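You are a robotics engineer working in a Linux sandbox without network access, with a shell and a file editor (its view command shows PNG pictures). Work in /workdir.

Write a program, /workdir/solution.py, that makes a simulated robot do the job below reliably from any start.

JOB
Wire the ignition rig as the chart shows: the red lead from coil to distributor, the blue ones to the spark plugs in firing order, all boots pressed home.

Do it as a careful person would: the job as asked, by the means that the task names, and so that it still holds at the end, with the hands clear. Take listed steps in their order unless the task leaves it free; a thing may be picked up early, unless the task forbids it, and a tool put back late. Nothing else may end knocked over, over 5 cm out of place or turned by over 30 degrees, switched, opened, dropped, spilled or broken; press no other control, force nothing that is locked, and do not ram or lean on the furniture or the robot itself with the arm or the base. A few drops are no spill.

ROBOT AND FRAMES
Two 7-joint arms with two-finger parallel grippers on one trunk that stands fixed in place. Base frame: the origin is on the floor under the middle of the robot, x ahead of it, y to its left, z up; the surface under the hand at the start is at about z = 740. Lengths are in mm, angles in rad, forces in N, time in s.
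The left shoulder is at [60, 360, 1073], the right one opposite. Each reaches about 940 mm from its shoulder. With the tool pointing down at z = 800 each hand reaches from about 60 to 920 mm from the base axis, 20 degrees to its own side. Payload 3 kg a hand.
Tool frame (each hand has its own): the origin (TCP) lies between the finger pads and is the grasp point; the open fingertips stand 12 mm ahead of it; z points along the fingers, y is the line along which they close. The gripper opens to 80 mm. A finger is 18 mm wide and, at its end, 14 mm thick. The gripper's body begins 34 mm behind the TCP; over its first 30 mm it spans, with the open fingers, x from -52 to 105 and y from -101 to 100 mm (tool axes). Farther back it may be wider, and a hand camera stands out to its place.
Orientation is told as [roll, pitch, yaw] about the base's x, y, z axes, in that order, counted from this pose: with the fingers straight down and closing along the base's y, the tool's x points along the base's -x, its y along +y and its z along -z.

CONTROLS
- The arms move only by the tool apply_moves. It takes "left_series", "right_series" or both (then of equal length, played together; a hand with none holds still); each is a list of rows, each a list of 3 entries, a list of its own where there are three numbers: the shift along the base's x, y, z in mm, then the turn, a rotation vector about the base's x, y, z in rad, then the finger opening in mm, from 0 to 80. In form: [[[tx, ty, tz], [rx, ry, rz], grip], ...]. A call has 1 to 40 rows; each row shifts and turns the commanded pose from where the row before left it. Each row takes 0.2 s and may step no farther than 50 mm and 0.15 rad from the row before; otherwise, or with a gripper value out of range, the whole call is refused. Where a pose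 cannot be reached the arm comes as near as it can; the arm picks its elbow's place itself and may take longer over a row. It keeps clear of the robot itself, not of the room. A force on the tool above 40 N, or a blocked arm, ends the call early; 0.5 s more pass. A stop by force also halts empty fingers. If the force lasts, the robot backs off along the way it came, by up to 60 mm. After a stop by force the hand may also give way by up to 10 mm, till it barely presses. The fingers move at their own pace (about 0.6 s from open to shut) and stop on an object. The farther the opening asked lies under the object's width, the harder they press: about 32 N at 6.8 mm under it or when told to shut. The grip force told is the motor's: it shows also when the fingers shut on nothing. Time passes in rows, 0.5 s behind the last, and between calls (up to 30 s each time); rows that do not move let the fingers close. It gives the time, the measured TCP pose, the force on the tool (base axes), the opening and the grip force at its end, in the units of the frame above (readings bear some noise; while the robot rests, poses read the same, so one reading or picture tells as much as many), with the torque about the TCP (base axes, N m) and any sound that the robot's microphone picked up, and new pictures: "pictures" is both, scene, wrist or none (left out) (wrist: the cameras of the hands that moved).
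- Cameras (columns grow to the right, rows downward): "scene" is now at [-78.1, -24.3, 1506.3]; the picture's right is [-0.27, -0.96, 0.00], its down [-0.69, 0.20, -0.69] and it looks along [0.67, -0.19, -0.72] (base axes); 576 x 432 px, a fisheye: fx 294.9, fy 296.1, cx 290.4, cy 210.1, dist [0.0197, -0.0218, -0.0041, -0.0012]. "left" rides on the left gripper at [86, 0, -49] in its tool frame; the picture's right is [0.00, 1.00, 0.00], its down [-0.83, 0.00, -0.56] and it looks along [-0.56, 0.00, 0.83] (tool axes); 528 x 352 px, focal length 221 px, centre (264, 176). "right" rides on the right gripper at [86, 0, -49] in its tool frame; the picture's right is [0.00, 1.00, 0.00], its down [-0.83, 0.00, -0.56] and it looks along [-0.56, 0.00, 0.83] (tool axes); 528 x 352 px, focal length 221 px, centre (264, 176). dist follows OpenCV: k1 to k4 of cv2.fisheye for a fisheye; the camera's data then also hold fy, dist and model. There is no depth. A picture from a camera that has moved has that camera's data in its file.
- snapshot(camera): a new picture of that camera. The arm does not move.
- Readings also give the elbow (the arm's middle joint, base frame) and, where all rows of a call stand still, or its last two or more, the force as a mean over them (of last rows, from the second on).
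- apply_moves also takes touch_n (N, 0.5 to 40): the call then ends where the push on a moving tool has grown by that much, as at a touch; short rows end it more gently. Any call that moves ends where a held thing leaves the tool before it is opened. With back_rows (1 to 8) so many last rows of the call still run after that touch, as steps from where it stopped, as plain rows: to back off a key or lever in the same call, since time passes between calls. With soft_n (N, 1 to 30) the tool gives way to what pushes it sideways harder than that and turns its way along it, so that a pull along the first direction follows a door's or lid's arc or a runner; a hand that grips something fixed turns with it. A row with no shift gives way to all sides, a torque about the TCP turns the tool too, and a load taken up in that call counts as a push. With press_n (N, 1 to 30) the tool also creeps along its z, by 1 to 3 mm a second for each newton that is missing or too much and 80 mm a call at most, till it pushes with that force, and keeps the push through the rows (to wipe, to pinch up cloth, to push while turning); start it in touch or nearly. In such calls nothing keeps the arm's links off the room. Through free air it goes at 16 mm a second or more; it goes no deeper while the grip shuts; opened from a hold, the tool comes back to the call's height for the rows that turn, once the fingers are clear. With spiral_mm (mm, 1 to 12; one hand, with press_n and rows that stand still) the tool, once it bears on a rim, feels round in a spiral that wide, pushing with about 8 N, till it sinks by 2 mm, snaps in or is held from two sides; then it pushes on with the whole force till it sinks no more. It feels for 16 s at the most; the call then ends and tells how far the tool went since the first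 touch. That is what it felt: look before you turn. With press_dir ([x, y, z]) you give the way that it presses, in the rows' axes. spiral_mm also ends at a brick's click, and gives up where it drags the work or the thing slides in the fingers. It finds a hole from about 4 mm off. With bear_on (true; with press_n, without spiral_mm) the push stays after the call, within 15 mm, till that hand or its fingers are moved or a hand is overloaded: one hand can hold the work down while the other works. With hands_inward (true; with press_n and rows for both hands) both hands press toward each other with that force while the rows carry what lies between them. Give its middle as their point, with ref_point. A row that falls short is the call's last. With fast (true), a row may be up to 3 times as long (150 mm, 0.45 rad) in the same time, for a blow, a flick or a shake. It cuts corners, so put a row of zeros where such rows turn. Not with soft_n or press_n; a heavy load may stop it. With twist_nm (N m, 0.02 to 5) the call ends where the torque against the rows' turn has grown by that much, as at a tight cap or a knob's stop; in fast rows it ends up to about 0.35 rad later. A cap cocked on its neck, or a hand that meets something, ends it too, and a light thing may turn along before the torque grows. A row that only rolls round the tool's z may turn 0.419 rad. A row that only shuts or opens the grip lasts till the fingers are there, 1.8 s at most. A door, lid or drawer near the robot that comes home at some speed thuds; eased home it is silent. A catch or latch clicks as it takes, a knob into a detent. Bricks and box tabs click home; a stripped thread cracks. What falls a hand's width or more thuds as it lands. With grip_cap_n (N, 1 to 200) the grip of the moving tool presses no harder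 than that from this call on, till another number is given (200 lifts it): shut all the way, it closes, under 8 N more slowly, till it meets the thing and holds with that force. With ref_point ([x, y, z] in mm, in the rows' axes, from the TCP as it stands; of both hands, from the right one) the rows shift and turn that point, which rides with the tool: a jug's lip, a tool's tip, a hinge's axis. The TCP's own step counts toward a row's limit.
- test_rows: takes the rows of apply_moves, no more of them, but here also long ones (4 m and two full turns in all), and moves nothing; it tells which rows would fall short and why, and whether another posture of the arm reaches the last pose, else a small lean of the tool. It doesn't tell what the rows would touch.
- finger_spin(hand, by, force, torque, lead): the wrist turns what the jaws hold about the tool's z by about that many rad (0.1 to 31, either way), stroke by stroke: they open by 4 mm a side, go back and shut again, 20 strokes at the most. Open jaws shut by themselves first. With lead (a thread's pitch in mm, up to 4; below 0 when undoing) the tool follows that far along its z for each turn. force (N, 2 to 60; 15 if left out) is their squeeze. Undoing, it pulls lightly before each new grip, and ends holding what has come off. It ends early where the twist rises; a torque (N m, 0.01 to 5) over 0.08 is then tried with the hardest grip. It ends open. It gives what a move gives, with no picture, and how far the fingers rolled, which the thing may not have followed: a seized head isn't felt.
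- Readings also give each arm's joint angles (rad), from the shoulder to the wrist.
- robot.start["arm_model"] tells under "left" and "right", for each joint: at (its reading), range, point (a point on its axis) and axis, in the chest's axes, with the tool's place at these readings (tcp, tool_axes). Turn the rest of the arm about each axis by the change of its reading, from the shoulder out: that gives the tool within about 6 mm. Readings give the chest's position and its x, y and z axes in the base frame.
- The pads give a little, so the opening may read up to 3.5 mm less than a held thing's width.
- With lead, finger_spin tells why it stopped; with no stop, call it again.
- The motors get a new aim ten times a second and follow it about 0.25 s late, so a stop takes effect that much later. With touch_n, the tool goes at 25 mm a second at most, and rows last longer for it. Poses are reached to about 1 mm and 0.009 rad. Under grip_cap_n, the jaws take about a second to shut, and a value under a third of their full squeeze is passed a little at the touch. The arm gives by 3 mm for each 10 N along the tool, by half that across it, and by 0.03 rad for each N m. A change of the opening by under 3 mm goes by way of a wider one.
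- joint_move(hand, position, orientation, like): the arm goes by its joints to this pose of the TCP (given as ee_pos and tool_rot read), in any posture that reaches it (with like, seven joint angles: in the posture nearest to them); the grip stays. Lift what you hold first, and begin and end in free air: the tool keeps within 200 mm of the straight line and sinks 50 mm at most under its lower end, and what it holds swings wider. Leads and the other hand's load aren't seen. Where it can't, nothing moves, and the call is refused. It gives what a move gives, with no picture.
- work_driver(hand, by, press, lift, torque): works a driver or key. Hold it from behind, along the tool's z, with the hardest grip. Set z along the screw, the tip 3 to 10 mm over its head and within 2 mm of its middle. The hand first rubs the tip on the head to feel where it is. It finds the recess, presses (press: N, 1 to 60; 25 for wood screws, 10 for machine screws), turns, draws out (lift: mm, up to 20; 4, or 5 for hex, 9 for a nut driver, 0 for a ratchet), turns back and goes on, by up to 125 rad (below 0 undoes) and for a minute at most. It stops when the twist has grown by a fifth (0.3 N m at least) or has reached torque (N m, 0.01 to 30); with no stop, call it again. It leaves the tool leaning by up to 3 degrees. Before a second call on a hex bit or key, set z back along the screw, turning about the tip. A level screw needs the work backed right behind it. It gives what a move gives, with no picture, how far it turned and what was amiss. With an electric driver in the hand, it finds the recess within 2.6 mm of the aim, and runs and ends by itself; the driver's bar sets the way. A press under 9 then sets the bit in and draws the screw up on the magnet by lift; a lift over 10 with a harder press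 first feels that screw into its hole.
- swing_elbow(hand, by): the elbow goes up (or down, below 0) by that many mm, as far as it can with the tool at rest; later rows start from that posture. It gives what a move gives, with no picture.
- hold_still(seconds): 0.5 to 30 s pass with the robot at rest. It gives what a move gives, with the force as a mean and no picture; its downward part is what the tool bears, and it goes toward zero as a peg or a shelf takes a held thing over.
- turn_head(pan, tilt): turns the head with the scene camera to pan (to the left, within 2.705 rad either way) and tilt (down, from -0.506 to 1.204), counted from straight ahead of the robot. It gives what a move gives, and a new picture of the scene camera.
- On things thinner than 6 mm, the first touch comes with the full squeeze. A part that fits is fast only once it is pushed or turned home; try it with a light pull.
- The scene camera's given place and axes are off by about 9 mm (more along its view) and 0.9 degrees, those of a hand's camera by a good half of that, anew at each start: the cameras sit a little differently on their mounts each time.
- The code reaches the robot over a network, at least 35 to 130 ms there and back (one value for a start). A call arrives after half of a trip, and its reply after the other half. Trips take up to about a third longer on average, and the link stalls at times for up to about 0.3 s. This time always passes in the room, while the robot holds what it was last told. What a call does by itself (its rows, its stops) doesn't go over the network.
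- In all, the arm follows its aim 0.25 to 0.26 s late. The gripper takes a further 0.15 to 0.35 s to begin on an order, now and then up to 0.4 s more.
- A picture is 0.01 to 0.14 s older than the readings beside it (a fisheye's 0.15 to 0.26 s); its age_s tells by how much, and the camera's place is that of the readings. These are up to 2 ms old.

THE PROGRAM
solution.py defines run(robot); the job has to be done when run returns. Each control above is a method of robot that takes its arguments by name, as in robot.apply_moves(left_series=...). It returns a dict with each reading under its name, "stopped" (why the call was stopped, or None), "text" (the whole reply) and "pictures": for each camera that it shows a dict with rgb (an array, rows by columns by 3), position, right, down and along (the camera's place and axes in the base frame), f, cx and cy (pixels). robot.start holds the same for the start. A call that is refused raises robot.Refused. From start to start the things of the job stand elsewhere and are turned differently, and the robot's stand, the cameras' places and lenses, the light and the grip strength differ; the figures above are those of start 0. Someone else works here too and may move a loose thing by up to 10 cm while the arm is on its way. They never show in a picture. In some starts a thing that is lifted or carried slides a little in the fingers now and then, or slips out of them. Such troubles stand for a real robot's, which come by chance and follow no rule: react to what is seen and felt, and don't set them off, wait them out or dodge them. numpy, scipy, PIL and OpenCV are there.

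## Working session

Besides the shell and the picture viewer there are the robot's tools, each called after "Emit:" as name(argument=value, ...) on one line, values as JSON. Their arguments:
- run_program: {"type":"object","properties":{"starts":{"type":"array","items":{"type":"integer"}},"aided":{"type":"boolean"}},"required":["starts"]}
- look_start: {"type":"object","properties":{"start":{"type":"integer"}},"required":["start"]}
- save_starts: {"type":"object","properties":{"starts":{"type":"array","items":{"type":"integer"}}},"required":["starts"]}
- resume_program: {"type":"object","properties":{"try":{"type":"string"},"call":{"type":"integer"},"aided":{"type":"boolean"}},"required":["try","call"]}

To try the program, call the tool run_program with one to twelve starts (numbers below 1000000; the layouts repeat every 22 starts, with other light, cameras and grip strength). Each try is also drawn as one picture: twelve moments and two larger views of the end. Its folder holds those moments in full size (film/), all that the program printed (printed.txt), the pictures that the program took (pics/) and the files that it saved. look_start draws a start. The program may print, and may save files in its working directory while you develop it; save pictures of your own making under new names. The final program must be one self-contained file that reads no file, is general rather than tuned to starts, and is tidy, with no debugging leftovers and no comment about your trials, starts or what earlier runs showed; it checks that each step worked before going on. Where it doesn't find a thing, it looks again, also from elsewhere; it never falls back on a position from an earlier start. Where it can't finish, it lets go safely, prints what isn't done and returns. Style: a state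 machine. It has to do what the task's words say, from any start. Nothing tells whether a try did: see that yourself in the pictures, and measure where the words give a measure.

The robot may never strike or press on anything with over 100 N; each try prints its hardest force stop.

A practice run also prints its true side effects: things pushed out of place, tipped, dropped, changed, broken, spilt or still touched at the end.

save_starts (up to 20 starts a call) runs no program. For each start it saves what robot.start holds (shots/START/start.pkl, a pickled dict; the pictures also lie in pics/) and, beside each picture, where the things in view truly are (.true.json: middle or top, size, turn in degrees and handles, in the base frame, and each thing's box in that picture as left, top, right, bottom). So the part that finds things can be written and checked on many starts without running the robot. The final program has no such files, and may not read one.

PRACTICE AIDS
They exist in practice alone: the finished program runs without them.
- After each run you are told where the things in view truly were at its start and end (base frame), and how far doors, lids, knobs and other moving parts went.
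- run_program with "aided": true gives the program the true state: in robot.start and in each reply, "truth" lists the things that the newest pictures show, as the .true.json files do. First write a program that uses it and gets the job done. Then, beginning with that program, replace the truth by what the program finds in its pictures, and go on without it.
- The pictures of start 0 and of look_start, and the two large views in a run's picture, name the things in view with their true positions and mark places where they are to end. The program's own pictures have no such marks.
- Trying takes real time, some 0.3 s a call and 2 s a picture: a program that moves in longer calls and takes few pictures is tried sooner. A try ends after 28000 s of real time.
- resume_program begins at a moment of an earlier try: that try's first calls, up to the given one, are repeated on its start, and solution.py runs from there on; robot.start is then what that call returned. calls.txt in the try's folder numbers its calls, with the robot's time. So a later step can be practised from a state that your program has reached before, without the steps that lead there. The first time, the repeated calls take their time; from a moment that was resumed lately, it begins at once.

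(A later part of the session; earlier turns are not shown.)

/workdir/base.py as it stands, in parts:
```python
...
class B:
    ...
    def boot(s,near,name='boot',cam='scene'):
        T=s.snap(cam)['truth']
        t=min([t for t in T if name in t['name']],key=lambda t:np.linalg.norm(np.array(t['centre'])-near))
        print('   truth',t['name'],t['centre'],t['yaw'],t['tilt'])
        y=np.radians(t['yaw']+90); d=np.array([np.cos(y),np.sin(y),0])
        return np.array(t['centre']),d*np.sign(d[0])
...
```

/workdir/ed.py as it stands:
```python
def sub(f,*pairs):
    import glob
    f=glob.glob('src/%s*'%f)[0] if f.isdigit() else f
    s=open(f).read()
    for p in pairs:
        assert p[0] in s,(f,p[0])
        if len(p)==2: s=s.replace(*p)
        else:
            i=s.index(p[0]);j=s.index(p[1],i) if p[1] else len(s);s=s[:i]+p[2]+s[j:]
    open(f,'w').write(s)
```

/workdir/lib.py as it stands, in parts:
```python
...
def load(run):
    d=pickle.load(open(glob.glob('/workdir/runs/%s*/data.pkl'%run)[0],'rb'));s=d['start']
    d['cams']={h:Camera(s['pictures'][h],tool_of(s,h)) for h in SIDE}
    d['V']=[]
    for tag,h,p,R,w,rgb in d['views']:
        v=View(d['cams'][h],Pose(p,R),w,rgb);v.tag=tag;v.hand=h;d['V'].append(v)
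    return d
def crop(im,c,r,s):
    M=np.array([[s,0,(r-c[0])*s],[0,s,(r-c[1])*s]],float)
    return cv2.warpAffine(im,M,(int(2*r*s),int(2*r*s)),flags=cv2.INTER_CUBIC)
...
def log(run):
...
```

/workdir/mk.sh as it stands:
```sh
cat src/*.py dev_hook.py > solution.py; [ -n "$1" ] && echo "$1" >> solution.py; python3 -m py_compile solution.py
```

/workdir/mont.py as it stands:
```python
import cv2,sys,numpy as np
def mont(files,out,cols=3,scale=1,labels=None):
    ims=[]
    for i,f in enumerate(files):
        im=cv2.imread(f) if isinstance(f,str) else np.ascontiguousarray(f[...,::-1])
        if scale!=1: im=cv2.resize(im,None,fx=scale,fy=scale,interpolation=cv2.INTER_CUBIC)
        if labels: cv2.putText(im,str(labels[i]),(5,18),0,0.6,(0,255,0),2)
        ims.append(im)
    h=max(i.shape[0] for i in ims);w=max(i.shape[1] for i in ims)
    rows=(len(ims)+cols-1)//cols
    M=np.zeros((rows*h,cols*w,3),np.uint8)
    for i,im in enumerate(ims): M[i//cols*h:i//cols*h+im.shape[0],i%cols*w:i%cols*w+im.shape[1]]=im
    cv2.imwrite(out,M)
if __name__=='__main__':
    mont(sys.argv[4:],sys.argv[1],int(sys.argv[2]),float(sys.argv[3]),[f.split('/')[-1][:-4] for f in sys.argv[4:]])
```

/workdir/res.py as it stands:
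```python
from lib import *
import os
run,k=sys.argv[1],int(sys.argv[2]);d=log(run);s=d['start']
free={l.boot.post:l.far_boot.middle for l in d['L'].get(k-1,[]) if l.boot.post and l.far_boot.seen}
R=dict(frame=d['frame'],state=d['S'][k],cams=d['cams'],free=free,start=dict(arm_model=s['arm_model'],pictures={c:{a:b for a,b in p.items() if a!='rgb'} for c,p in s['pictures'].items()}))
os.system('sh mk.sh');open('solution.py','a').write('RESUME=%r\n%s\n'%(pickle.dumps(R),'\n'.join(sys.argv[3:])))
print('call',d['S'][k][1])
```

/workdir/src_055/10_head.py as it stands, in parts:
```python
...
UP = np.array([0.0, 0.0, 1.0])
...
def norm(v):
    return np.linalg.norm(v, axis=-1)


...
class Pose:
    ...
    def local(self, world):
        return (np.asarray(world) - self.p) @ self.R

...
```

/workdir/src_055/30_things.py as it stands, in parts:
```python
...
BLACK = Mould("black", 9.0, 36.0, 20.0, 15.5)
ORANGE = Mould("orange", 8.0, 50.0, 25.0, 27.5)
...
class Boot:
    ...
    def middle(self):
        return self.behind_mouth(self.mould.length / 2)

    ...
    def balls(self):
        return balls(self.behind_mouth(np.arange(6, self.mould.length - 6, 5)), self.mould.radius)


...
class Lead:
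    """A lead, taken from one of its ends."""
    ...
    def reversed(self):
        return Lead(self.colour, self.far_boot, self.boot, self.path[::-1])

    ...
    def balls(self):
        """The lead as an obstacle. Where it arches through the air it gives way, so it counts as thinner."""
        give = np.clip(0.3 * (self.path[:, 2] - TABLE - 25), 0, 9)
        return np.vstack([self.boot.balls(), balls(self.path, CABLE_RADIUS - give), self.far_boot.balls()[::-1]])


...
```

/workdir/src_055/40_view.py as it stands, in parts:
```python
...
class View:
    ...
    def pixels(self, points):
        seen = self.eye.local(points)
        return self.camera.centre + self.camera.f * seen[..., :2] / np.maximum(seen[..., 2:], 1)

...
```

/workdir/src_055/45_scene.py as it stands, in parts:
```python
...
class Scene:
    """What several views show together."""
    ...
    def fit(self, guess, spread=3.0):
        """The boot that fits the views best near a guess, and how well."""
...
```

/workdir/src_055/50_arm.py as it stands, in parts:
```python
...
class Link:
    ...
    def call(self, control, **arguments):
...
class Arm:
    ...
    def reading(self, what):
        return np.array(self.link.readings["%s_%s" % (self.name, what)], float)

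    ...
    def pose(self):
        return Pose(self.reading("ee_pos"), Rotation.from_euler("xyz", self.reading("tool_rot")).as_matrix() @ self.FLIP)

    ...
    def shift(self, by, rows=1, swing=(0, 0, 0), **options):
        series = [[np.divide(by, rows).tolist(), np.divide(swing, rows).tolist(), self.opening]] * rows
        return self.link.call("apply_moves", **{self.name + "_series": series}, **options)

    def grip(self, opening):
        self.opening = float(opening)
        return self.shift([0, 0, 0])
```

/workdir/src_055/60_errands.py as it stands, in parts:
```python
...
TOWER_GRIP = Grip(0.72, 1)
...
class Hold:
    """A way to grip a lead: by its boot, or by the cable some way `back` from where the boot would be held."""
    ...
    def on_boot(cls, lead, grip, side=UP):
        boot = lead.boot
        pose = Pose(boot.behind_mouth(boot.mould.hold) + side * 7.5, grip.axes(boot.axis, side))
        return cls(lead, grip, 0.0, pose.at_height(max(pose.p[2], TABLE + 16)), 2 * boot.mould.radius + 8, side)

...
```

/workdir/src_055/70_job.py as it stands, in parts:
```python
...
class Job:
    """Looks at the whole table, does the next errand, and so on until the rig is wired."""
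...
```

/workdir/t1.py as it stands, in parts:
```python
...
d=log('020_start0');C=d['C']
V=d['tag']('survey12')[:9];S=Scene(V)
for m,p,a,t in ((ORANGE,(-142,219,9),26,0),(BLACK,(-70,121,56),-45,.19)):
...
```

```bash
cd /workdir && cat > t25.py <<'E'
from lib import *
d=log('056_start143')
V=[v for v in d['V'] if v.tag=='grasp13']
for t in V[-1].T:
    if 'black' in t['name']: print(t['name'],np.array(t['centre'])-d['C'],t['tilt'],t['yaw'])
for l in d['L'][12]:
    if len(l.posts)==1: print(l.boot.post,l.far_boot.middle-d['C'],l.far_boot.axis)
l=[l for l in d['L'][12] if l.boot.post=='plug 3'][0].reversed()
S=[v for v in d['V'] if v.tag=='survey12']
b,q=Scene(S+V*2).fit(l.boot,2.0);print(b.middle-d['C'],b.axis,q)
H=Hold.on_boot(replace(l,boot=b),TOWER_GRIP);print(H.pose.p-d['C'],H.pose.R)
for o in d['L'][12]:
    B=o.balls();n=norm(B[:,:3]-H.pose.p)<35
    if n.any(): print(o.boot.post);print(np.c_[H.pose.local(B[n,:3]),B[n,3],B[n,2]-740])
ims=[crop(v.rgb,v.pixels(b.middle),60,3) for v in V+S if (np.abs(v.pixels(b.middle)-[264,176])<[250,170]).all()]
mont(ims,'v/a.png',4)
E
OMP_NUM_THREADS=1 python t25.py; sed -n '735,752p' runs/056_start143/calls.txt; sleep 1
```

```text
black tower boot [-270.95  -48.33    9.14] 90 180.0
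black tower boot [-256.95   45.67    9.14] 90 -177.0
black tower boot [-260.95   -5.33   16.14] 85 -173.0
black tower boot [ -39.95 -120.33   45.14] 90 -90.0
plug 3 [-260.81   -6.97   13.17] [ 0.03 -0.97 -0.22]
plug 2 [-257.23   45.12    9.15] [ 0.02 -1.   -0.  ]
plug 4 [-270.    -47.34    9.15] [-0.05 -1.   -0.  ]
[-260.72   -5.14   14.35] [ 0.12 -0.98 -0.14] 0.6297513739761739
[-260.97   -3.17   22.13] [[ 0.1  -0.99  0.07]
 [-0.83 -0.13 -0.54]
 [ 0.55 -0.   -0.84]]
plug 3
[[-29.84  -0.26 -12.17   3.5   15.83]
 [-24.8    0.02  -8.99   3.5   15.93]
 [-20.12   0.32  -5.36   3.5   15.45]
 [-15.98   0.59  -1.01   3.5   14.08]
 [ -7.26  -0.42   3.83   9.    14.81]
 [ -3.81   0.04   7.41   9.    13.7 ]
 [ -0.35   0.5   11.     9.    12.59]
 [  3.1    0.96  14.59   9.    11.48]
 [  6.56   1.42  18.17   9.    10.37]]
plug 4
[[-29.59   3.15  -5.98   3.5   10.79]
 [-25.31   4.15  -1.82   3.5    9.65]
 [-21.44   5.76   2.79   3.5    7.91]
 [-17.32   7.29   7.1    3.5    6.57]
 [-12.42   8.53  10.32   3.5    6.56]
 [ -6.41   9.4   11.84   3.5    8.57]
 [ -0.03  10.15  12.76   3.5   11.29]
 [  5.65  10.63  14.97   3.5   12.55]
 [ 10.67  10.86  18.35   3.5   12.47]
 [ 15.47  10.94  22.08   3.5   11.98]]
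735 1129.8 s snapshot
736 1131.4 s joint_move
737 1133.6 s apply_moves
738 1134.8 s apply_moves
739 1135.9 s apply_moves
740 1137.1 s apply_moves
741 1138.3 s apply_moves
742 1140.7 s joint_move
743 1142.0 s joint_move
744 1143.0 s joint_move
745 1144.2 s apply_moves
746 1146.5 s joint_move
747 1148.8 s joint_move
748 1151.1 s joint_move
749 1151.8 s apply_moves
750 1152.6 s apply_moves
751 1154.1 s apply_moves
```

View /workdir/v/a.png

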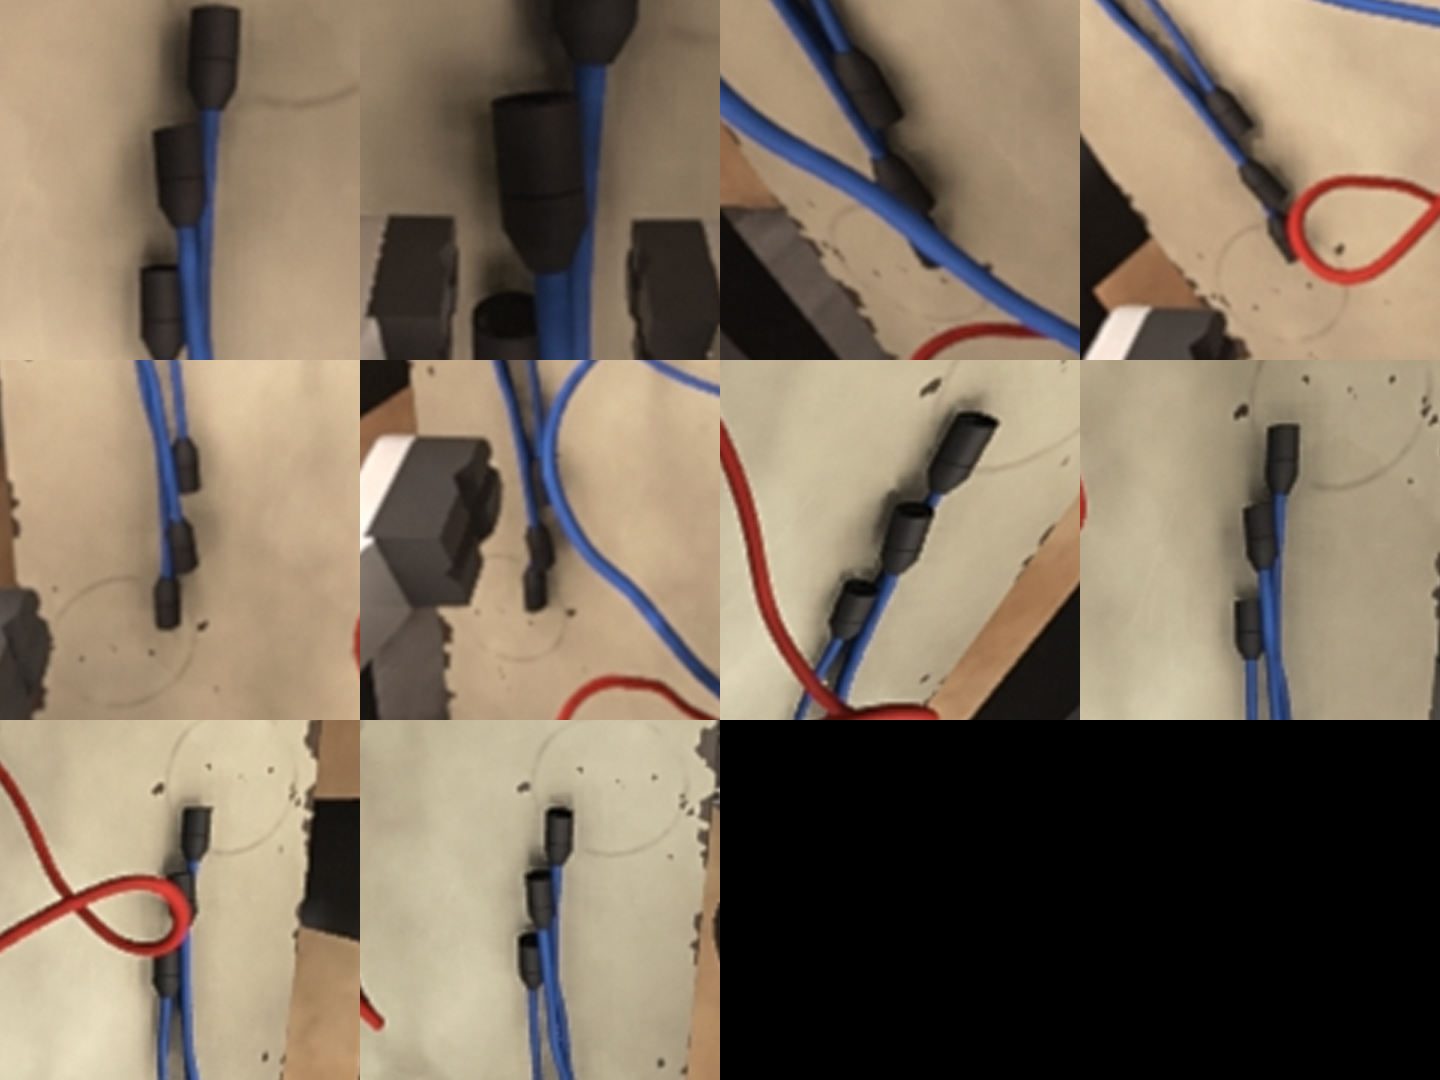

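```bash
cd /workdir && sed -n '60,80p' lib.py; cat > t26.py <<'E'
from lib import *
import re,os
out=[]
for f in sorted(glob.glob('runs/025_*')+glob.glob('runs/029_*')+glob.glob('runs/048_*')+glob.glob('runs/055_*')):
    run=f.split('/')[-1]
    d=pickle.load(open(f+'/log.pkl','rb'));C=d['frame'][0];M={'black':BLACK,'orange':ORANGE}
    L={e[1]:[Lead(c,*[Boot(M[b[0]],*b[1:]) for b in B],p) for c,p,B in e[2]] for e in d['ev'] if e[0]=='leads'}
    txt=open(f+'/log.txt').read()
    E={}
    for m in re.finditer(r'^E(\d+) seat (plug \d|near left|far left|far right|near right) \w+ grip (\S+) back 0 cost (\S+)',txt,re.M): E.setdefault(m[2],(int(m[1]),float(m[3]),float(m[4])))
    out.append((run,d['frame'],E,{k:[(l.colour,l.path,[(b.mould.colour,b.mouth,b.axis,b.post) for b in(l.boot,l.far_boot)]) for l in v] for k,v in L.items()}))
pickle.dump(out,open('parks.pkl','wb'))
E
cat > t27.py <<'E'
from lib import *
M={'black':BLACK,'orange':ORANGE}
rows=[]
for run,fr,E,L in pickle.load(open('parks.pkl','rb')):
    C=fr[0];L={k:[Lead(c,*[Boot(M[b[0]],*b[1:]) for b in B],p) for c,p,B in v] for k,v in L.items()}
    def end(k,name):
        l=[l for l in L.get(k,[]) if l.boot.post==name]
        return l[0] if l else None
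    s=lambda l:'%4d,%4d,%2d@%4.0f'%(*(l.far_boot.middle-C).round(),np.degrees(np.arctan2(l.far_boot.axis[1],l.far_boot.axis[0]))) if l else ' '*17
    k=E['far left'][0]-1;a=end(k,'plug 3');b=end(k,'plug 4')
    gap=norm(b.path[:,:2]-a.far_boot.middle[:2]).min() if a and b else -1
    rows.append((gap,'%-13s cap %d g%5.2f 3:%s ->%s gap %3.0f c %4.1f | 4:%s 2:%s 1:%s c %4.1f'%(run,C[0],E['plug 3'][1],s(end(E['plug 3'][0],'plug 3')),s(a),gap,E['far left'][2],s(b),s(end(k,'plug 2')),s(end(E['near left'][0]-1,'plug 1')),E['near left'][2])))
for r in sorted(rows): print(r[1])
E
export OMP_NUM_THREADS=1; python t26.py; python t27.py
```

```text
    M={'black':BLACK,'orange':ORANGE}
    d['L']={e[1]:[Lead(c,*[Boot(M[b[0]],*b[1:]) for b in B],p) for c,p,B in e[2]] for e in d['ev'] if e[0]=='leads'}
    d['S']={e[4]:e for e in d['ev'] if e[0]=='state'}
    d['tag']=lambda t:[v for v in d['V'] if v.tag==t]
    return d
def job_at(d,k):
    J=fakejob(d['start'],d['rig']);J.scene=Scene(d['tag']('survey%d'%k));_,_,J.seated,J.last_seen,J.errands=d['S'][k];J.leads=d['L'].get(k,[]);return J
def full(l): return np.vstack([l.boot.mouth,l.path,l.far_boot.mouth])
import os
if os.path.exists('/workdir/v/a.png'): os.remove('/workdir/v/a.png')
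def moved(leads,by):
    mb=lambda b:Boot(b.mould,b.mouth+by,b.axis,b.post)
    return [Lead(l.colour,mb(l.boot),mb(l.far_boot),l.path+by) for l in leads]
CAPS=[(607,-109),(607,-59),(657,-209),(657,-9),(707,-159),(707,-9),(757,-209),(757,-109)]
def truth(d,k):
    """true boots (colour, rel centre, id of lead) in survey k"""
    out=[]
    for v in d['tag']('survey%d'%k):
        for t in v.T or []:
            if 'boot' in t['name'] and all(norm(np.array(t['centre'])-o[1])>6 for o in out): out.append((t['name'].split()[0],np.array(t['centre']),t))
    return out
025_start86   cap 656 g 0.35 3:-245,   3,16@ -74 ->-244,   2,17@ -75 gap   4 c  0.0 | 4:-246, -39, 9@ -85 2:-239,  47, 9@ -82 1:-227,  87,11@ -67 c  8.3
029_start107  cap 707 g 0.35 3:-268,   5,16@ -84 ->-268,   6,16@ -83 gap   5 c  0.0 | 4:-271, -47, 9@ -87 2:-264,  45, 9@ -86 1:-231,  91,12@ -69 c  0.0
025_start80   cap 756 g 0.35 3:-249,   0,16@ -76 ->-247,   0,16@ -78 gap   6 c  0.0 | 4:-250, -42, 9@ -87 2:-241,  48, 9@ -79 1:-231,  89,11@ -67 c  8.5
055_start134  cap 606 g 0.35 3:-252,   1,16@ -76 ->-250,   1,16@ -79 gap   7 c  0.0 | 4:-251, -52, 9@ -84 2:-248,  45, 9@ -80 1:-188,  41, 9@ -68 c  0.0
048_start127  cap 706 g 0.35 3:-262,   2,15@ -91 ->-263,   1,15@ -91 gap   7 c  0.0 | 4:-267, -46,10@ -87 2:-262,  43,10@ -87 1:-221,  92,10@ -63 c  3.6
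048_start110  cap 657 g 0.35 3:-246,  -5,16@ -76 ->-244,  -5,16@ -75 gap   8 c  0.9 | 4:-249, -42,10@ -89 2:-241,  42,10@ -81 1:-239,  88,12@ -73 c  6.3
029_start90   cap 606 g 0.35 3:                  ->-260,   0,16@ -84 gap   9 c  0.5 | 4:-264, -45, 9@ -88 2:-258,  42, 9@ -87 1:-225,  91,11@ -65 c  0.0
055_start143  cap 656 g 0.35 3:-261,  -7,14@ -87 ->-261,  -7,13@ -87 gap   9 c  1.6 | 4:-270, -48, 9@ -94 2:-257,  46, 9@ -89 1:-221,  91,11@ -65 c  2.6
025_start83   cap 706 g 0.35 3:-263,   8,17@ -89 ->-263,   8,19@ -89 gap   9 c  1.8 | 4:-273, -45,10@ -93 2:-261,  53, 9@ -87 1:-217,  93,10@ -67 c  0.0
055_start142  cap 606 g 0.35 3:-261,   3,17@ -90 ->-262,   3,16@ -90 gap  10 c  1.6 | 4:-273, -45, 8@ -92 2:-260,  45, 8@ -86 1:-222,  93,10@ -68 c  3.1
029_start89   cap 606 g 0.35 3:-261,   4,17@ -85 ->-262,   5,17@ -86 gap  11 c  0.0 | 4:-271, -48, 9@ -87 2:-263,  47, 9@ -81 1:-216,  92,10@ -63 c  3.2
055_start140  cap 756 g 0.35 3:-261,  -6,16@ -86 ->-261,  -5,17@ -87 gap  12 c  3.2 | 4:-270, -52, 8@ -87 2:-263,  45, 8@ -86 1:-223,  90, 9@ -66 c  1.2
025_start81   cap 606 g 0.35 3: -72, 211,12@  32 ->-281,  32, 9@ -93 gap  12 c 14.6 | 4:-269, -45, 9@ -91 2:-259,  44, 9@ -87 1:-210,  89,10@ -64 c  1.8
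055_start136  cap 756 g 0.35 3:-244, -11,10@ -77 ->-244, -10,10@ -75 gap  12 c  5.1 | 4:-254, -40, 9@ -89 2:-246,  52, 9@ -80 1:-217,  91,11@ -64 c  0.0
025_start66   cap 657 g 0.35 3:-254,   3, 9@ -76 ->-253,   3, 9@ -77 gap  12 c  5.9 | 4:-271, -47, 9@ -98 2:-287,  45, 9@ -97 1:-206, 102,10@ -63 c  1.7
055_start138  cap 606 g 0.35 3:-261,  -3,17@ -84 ->-260,  -3,17@ -85 gap  12 c  2.0 | 4:-270, -48, 9@ -89 2:-262,  43, 9@ -84 1:-216,  92,10@ -65 c  0.0
025_start75   cap 656 g 0.35 3:-250,  -1, 9@ -76 ->-248, -11, 9@ -84 gap  13 c  5.6 | 4:-260, -43, 9@ -92 2:-245,  49, 9@ -82 1:-222,  87,11@ -66 c  2.7
048_start115  cap 706 g 0.35 3:-262,   3,16@ -84 ->-262,   4,17@ -86 gap  14 c  0.2 | 4:-272, -47, 8@ -88 2:-266,  46, 8@ -91 1:-216,  93, 9@ -66 c  0.7
029_start101  cap 606 g 0.35 3:-247, -10,16@ -98 ->-256, -11,10@ -95 gap  14 c  6.5 | 4:-270, -47, 9@ -94 2:-241,  51, 9@ -80 1:-214,  96,11@ -64 c 10.3
029_start106  cap 706 g 0.35 3:-255,   5,18@ -80 ->-256,   4,17@ -86 gap  15 c  0.0 | 4:-268, -49, 9@ -86 2:-261,  44, 9@ -85 1:-222,  92,11@ -65 c  0.0
029_start96   cap 757 g 0.35 3:-261,   0,16@ -86 ->-260,   1,16@ -85 gap  15 c  0.9 | 4:-273, -45, 9@ -88 2:-263,  46, 9@ -85 1:-214,  93,11@ -61 c  0.0
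029_start98   cap 606 g 0.35 3:-258,   3,17@ -83 ->-258,   4,17@ -86 gap  15 c  0.0 | 4:-270, -46, 9@ -89 2:-262,  45, 9@ -86 1:-217,  94,10@ -65 c  0.4
048_start130  cap 657 g 0.35 3:-256,  -7, 9@ -79 ->-257,  -7, 9@ -80 gap  15 c  8.0 | 4:-273, -46, 9@ -92 2:-252,  49, 9@ -83 1:-217,  92, 9@ -65 c  5.3
025_start67   cap 607 g 0.35 3:-261,   4,17@ -86 ->-261,   4,17@ -86 gap  16 c  0.2 | 4:-275, -45, 9@ -89 2:-266,  43, 9@ -87 1:-214,  94,10@ -61 c  0.0
048_start122  cap 706 g 0.35 3:-256,  11,19@ -78 ->-257,  11,18@ -78 gap  17 c  0.7 | 4:-270, -52,10@ -86 2:-265,  46,10@ -87 1:-232,  90,12@ -65 c  3.9
029_start99   cap 656 g 0.35 3:-260,  -6,16@ -84 ->-258,  -5,16@ -84 gap  17 c  1.4 | 4:-274, -48, 9@ -90 2:-264,  43, 9@ -84 1:-230,  86,10@ -70 c  3.9
048_start119  cap 657 g 0.35 3:-252,  -5,10@ -77 ->-251,  -6, 9@ -82 gap  18 c  8.0 | 4:-268, -52, 9@ -90 2:-245,  48, 9@ -80 1:-225,  88,11@ -66 c  4.4
055_start137  cap 706 g 0.35 3:-256,  -2,17@ -84 ->-256,  -1,18@ -84 gap  19 c  0.0 | 4:-272, -51, 9@ -88 2:-264,  42, 9@ -87 1:-218,  93,11@ -66 c  0.0
025_start76   cap 607 g 0.35 3:-256,   1,17@ -84 ->-256,   1,17@ -84 gap  19 c  0.0 | 4:-272, -51,10@ -87 2:-263,  44,10@ -85 1:-209,  93,10@ -63 c  0.7
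055_start133  cap 606 g 0.35 3:-245,   2,16@ -76 ->-245,   3,17@ -79 gap  23 c 24.2 | 4:-219,  37,66@  26 2:-231,  56, 9@ -76 1:-228,  89,12@ -67 c  7.2
048_start131  cap 656 g 0.35 3:-248,   1,10@ -76 ->-248,   1, 9@ -77 gap  25 c  7.3 | 4:-274, -46, 9@ -92 2:-245,  52, 9@ -80 1:-209,  90,10@ -63 c  1.4
055_start132  cap 657 g 0.35 3:-241,  -2,10@ -78 ->-240,  -4,10@ -79 gap  29 c  3.7 | 4:-269, -48,10@ -91 2:-239,  53,10@ -79 1:-204,  93,10@ -60 c  3.3
029_start94   cap 606 g 0.35 3:-242,   6, 9@ -74 ->-242,   5, 9@ -75 gap  30 c  2.3 | 4:-272, -48, 9@ -92 2:-240,  53, 9@ -79 1:-212,  91,10@ -62 c  1.2
055_start135  cap 707 g 0.35 3:-237,  -9, 9@ -78 ->-233, -10, 9@ -81 gap  31 c  2.3 | 4:-266, -50, 9@ -92 2:-192,  41, 9@ -78 1:-221,  93,10@ -67 c  3.8
048_start117  cap 706 g 0.35 3:-248,   4,17@ -78 ->-237,   6, 9@ -79 gap  35 c  0.5 | 4:-272, -52, 8@ -89 2:-259,  46, 9@ -86 1:-220,  92,10@ -65 c  2.3
029_start91   cap 706 g 0.35 3:-232,   4, 9@ -74 ->-230,   4, 9@ -78 gap  41 c  5.3 | 4:-270, -50, 9@ -90 2:-214,  35, 9@ -85 1:-212,  94,10@ -66 c  6.1
048_start114  cap 757 g 0.35 3:-230,   7, 9@ -78 ->-230,   7, 9@ -77 gap  49 c  0.5 | 4:-279, -52, 9@ -91 2:-268,  44, 9@ -88 1:-208,  95,10@ -64 c  0.0
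029_start104  cap 606 g 0.35 3:-223,   0, 9@ -80 ->-222,   0, 9@ -80 gap  51 c  0.5 | 4:-272, -48, 9@ -89 2:-264,  44, 9@ -91 1:-209,  95,11@ -63 c  2.4
055_start139  cap 706 g 0.35 3:-226,   2, 9@ -75 ->-226,   2, 9@ -76 gap  54 c  0.5 | 4:-283, -60, 9@ -93 2:-269,  42, 9@ -90 1:-207,  95,11@ -63 c  0.0
029_start103  cap 606 g 0.35 3:                  ->-221,   3, 9@ -77 gap  56 c  0.5 | 4:-275, -50, 9@ -91 2:-265,  44, 9@ -88 1:-231,  85, 9@ -77 c  5.7
025_start87   cap 656 g 0.35 3:-219,   6, 9@ -73 ->-218,   6, 9@ -74 gap  57 c  0.5 | 4:-274, -44, 9@ -86 2:-264,  48, 9@ -89 1:-206,  97,11@ -63 c  0.0
048_start116  cap 606 g 0.35 3:-206,   6, 9@ -70 ->-205,   4, 9@ -72 gap  58 c  0.5 | 4:-258, -45, 9@ -85 2:-255,  45, 9@ -86 1:-213,  97,11@ -65 c  5.7
048_start118  cap 756 g 0.35 3:-216,   7, 8@ -73 ->-216,   7, 8@ -72 gap  59 c  1.1 | 4:-273, -44, 8@ -89 2:-264,  46, 8@ -88 1:-207,  97,10@ -63 c  0.0
048_start124  cap 756 g 0.05 3:-212,   5, 9@ -71 ->-211,   5, 9@ -72 gap  60 c  0.5 | 4:-271, -52, 9@ -91 2:-261,  43, 9@ -87 1:-201,  95,11@ -62 c  0.0
025_start71   cap 706 g 0.35 3:-213,   7, 9@ -71 ->-213,   7, 9@ -73 gap  64 c  0.5 | 4:-274, -47, 9@ -88 2:-266,  43, 9@ -86 1:-209,  95,11@ -64 c  0.0
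025_start73   cap 706 g 0.35 3:-196,  17,10@ -65 ->-196,  16,10@ -69 gap  64 c  0.5 | 4:-254, -42,10@ -85 2:-240,  52,10@ -80 1:-207,  96,11@ -65 c  8.9
055_start141  cap 656 g 0.35 3:-225,   7, 9@ -77 ->-225,   8, 9@ -77 gap  79 c  0.5 | 4:-310, -49, 9@ -94 2:-290,  43, 9@ -95 1:-211,  94,10@ -67 c  0.0
025_start79   cap 606 g 0.35 3:-192,  -9, 9@ -84 ->-167,  22, 9@ -73 gap  96 c 15.6 | 4:-261, -45, 9@ -89 2:-252,  41, 9@ -85 1: -89, 147, 9@ -24 c 13.2
```

```bash
cd /workdir && cat > pre11.txt <<'E'
LIMITS=1,13
def PRE(J):
    def tr(label):
        arm=J.arms['left'];r=J.link.call('snapshot',camera='left');T=r.get('truth') or []
        cv2.imwrite('x_%s.png'%label,np.asarray(r['pictures']['left']['rgb'])[...,::-1])
        c=[t for t in T if 'black' in t['name']]
        if c:
            t=min(c,key=lambda t:norm(np.array(t['centre'])-arm.pose.p))
            print('   ',label,'w',arm.width,'local',arm.pose.local(t['centre']),t['tilt'],t['yaw'],'hand',arm.pose.p-J.rig.frame.p,'boot',np.array(t['centre'])-J.rig.frame.p,arm.reading('force'))
    ri=Job.reach_in
    def ri2(self,arm,hold,obstacles):
        ri(self,arm,hold,obstacles);tr('0down')
    Job.reach_in=ri2
    def cg(self,arm):
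        tr('1shut')
        arm.grip(26);tr('2open')
        arm.shift(-25*arm.pose.R[:,2],3);arm.grip(45);arm.shift(UP*60,4);tr('3up')
        arm.grip(0);tr('4shut');arm.grip(60);tr('5open')
        for k,by in enumerate((UP*40,arm.pose.R[:,1]*40)):
            rows=[[(s*by).tolist(),[0,0,0],60] for s in (1,-1)*4]
            J.link.call('apply_moves',left_series=rows);tr('6shake%d'%k)
        raise SystemExit
    Job.check_grip=cg
E
python res.py 055_start143 12 "$(cat pre11.txt)"
```

```text
call 705
```

Emit:
resume_program(try="055_start143", call=705, aided=true)

```text
start 143: the program ran to its end; ended at 1150 s after 49 calls; force stops 0; side effects: none; picture: runs/057_start143/film.png
truly, at the start (base frame, mm): blue ignition lead middle [353.0, 309.0, 744.0]; black tower boot middle [489.0, 292.0, 749.0], turned -84.0 degrees; orange plug boot middle [474.0, 357.0, 748.0], turned -84.0 degrees; blue ignition lead middle [478.0, 129.0, 747.0]; black tower boot middle [622.0, 94.0, 750.0], turned -90.0 degrees; orange plug boot middle [582.0, 223.0, 748.0], turned -66.0 degrees; blue ignition lead middle [405.0, 66.0, 747.0]; black tower boot middle [535.0, 25.0, 749.0], turned -96.0 degrees; orange plug boot middle [532.0, 74.0, 748.0], turned -98.0 degrees; blue ignition lead middle [443.0, -79.0, 744.0]; black tower boot middle [579.0, -93.0, 749.0], turned -82.0 degrees; orange plug boot middle [564.0, -29.0, 748.0], turned -82.0 degrees; red ignition lead middle [500.0, -234.0, 744.0]; black tower boot middle [628.0, -199.0, 749.0], turned -60.0 degrees; black tower boot middle [596.0, -141.0, 749.0], turned -60.0 degrees
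truly, at the end (base frame, mm): blue ignition lead middle [433.0, 112.0, 757.0]; black tower boot middle [391.0, -58.0, 749.0], turned 179.0 degrees; orange plug boot middle [610.0, 127.0, 785.0], turned -90.0 degrees; blue ignition lead middle [435.0, 205.0, 755.0]; black tower boot middle [403.0, 37.0, 749.0], turned -176.0 degrees; orange plug boot middle [610.0, 219.0, 785.0], turned -90.0 degrees; blue ignition lead middle [430.0, 155.0, 761.0]; black tower boot middle [400.0, -14.0, 757.0], turned -171.0 degrees; orange plug boot middle [610.0, 173.0, 785.0], turned -91.0 degrees; blue ignition lead middle [538.0, 135.0, 866.0]; black tower boot middle [634.0, 14.0, 861.0], turned -3.0 degrees; orange plug boot middle [610.0, 265.0, 785.0], turned -89.0 degrees; red ignition lead middle [549.0, -45.0, 864.0]; black tower boot middle [617.0, -130.0, 785.0], turned -90.0 degrees
    6shake1 w 59.7 local [-33.1  -4.7  76.5] 88 -171.0 hand [-263.7   10.3   99. ] boot [-257.    -4
sim 1150 real 50 cpu 8 setbacks 0 errands 13
```

```bash
cd /workdir; cut -c1-260 runs/057_start143/log.txt; python mont.py v/b.png 4 0.75 runs/057_start143/x_*.png
```

```text
  S12 #705 t1113 views 8 cpu 6 b plug 2--257,45,9@-87R | b plug 3--261,-7,12@-87R | b plug 4--270,-47,9@-92R
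E13 seat far left left grip 0.72 back 0 cost 1.8 from [-261, -5, 20] to [21, 30, 150] cpu 1
    0down w 25.8 local [-1.   0.1  4.4] 85 -173.0 hand [-261.1   -3.6   20.3] boot [-261.    -5.3   16.1] [0.1 0.1 1.3]
    1shut w 18.1 local [-0.1  0.   1.5] 87 -173.0 hand [-261.1   -3.5   20.4] boot [-261.    -4.3   19.1] [ 0.2 -0.3  0.3]
    2open w 25.8 local [-0.8 -4.   3.5] 88 -171.0 hand [-261.1   -3.5   20.4] boot [-257.    -4.3   17.1] [ 0.1  0.8 -0.3]
    3up w 44.9 local [-33.6  -3.3  77.9] 88 -171.0 hand [-262.5   11.4  100.4] boot [-257.    -4.3   17.1] [ 0.6 -0.7 -0.3]
    4shut w 0.0 local [-33.8  -3.6  77.9] 88 -171.0 hand [-262.7   11.2  100.5] boot [-257.    -4.3   17.1] [ 0.7 -0.6 -0.1]
    5open w 59.7 local [-33.7  -4.2  78.2] 88 -171.0 hand [-263.5   11.3  100.7] boot [-257.    -4.3   17.1] [ 0.1 -1.6 -1. ]
    6shake0 w 59.7 local [-33.6  -4.1  77.1] 88 -171.0 hand [-263.3   10.4   99.8] boot [-257.    -4.3   17.1] [ 0.3 -0.2  0.8]
    6shake1 w 59.7 local [-33.1  -4.7  76.5] 88 -171.0 hand [-263.7   10.3   99. ] boot [-257.    -4.3   17.1] [-0.1  0.3 -0.1]
sim 1150 real 50 cpu 8 setbacks 0 errands 13
```

```bash
cd /workdir && python - <<'E'
from ed import sub
sub('60',('"plug 3": (-245, -180)','"plug 3": (-224, -180)'))
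E
sh mk.sh "LIMITS=7,25"
```

```text
(no output)
```

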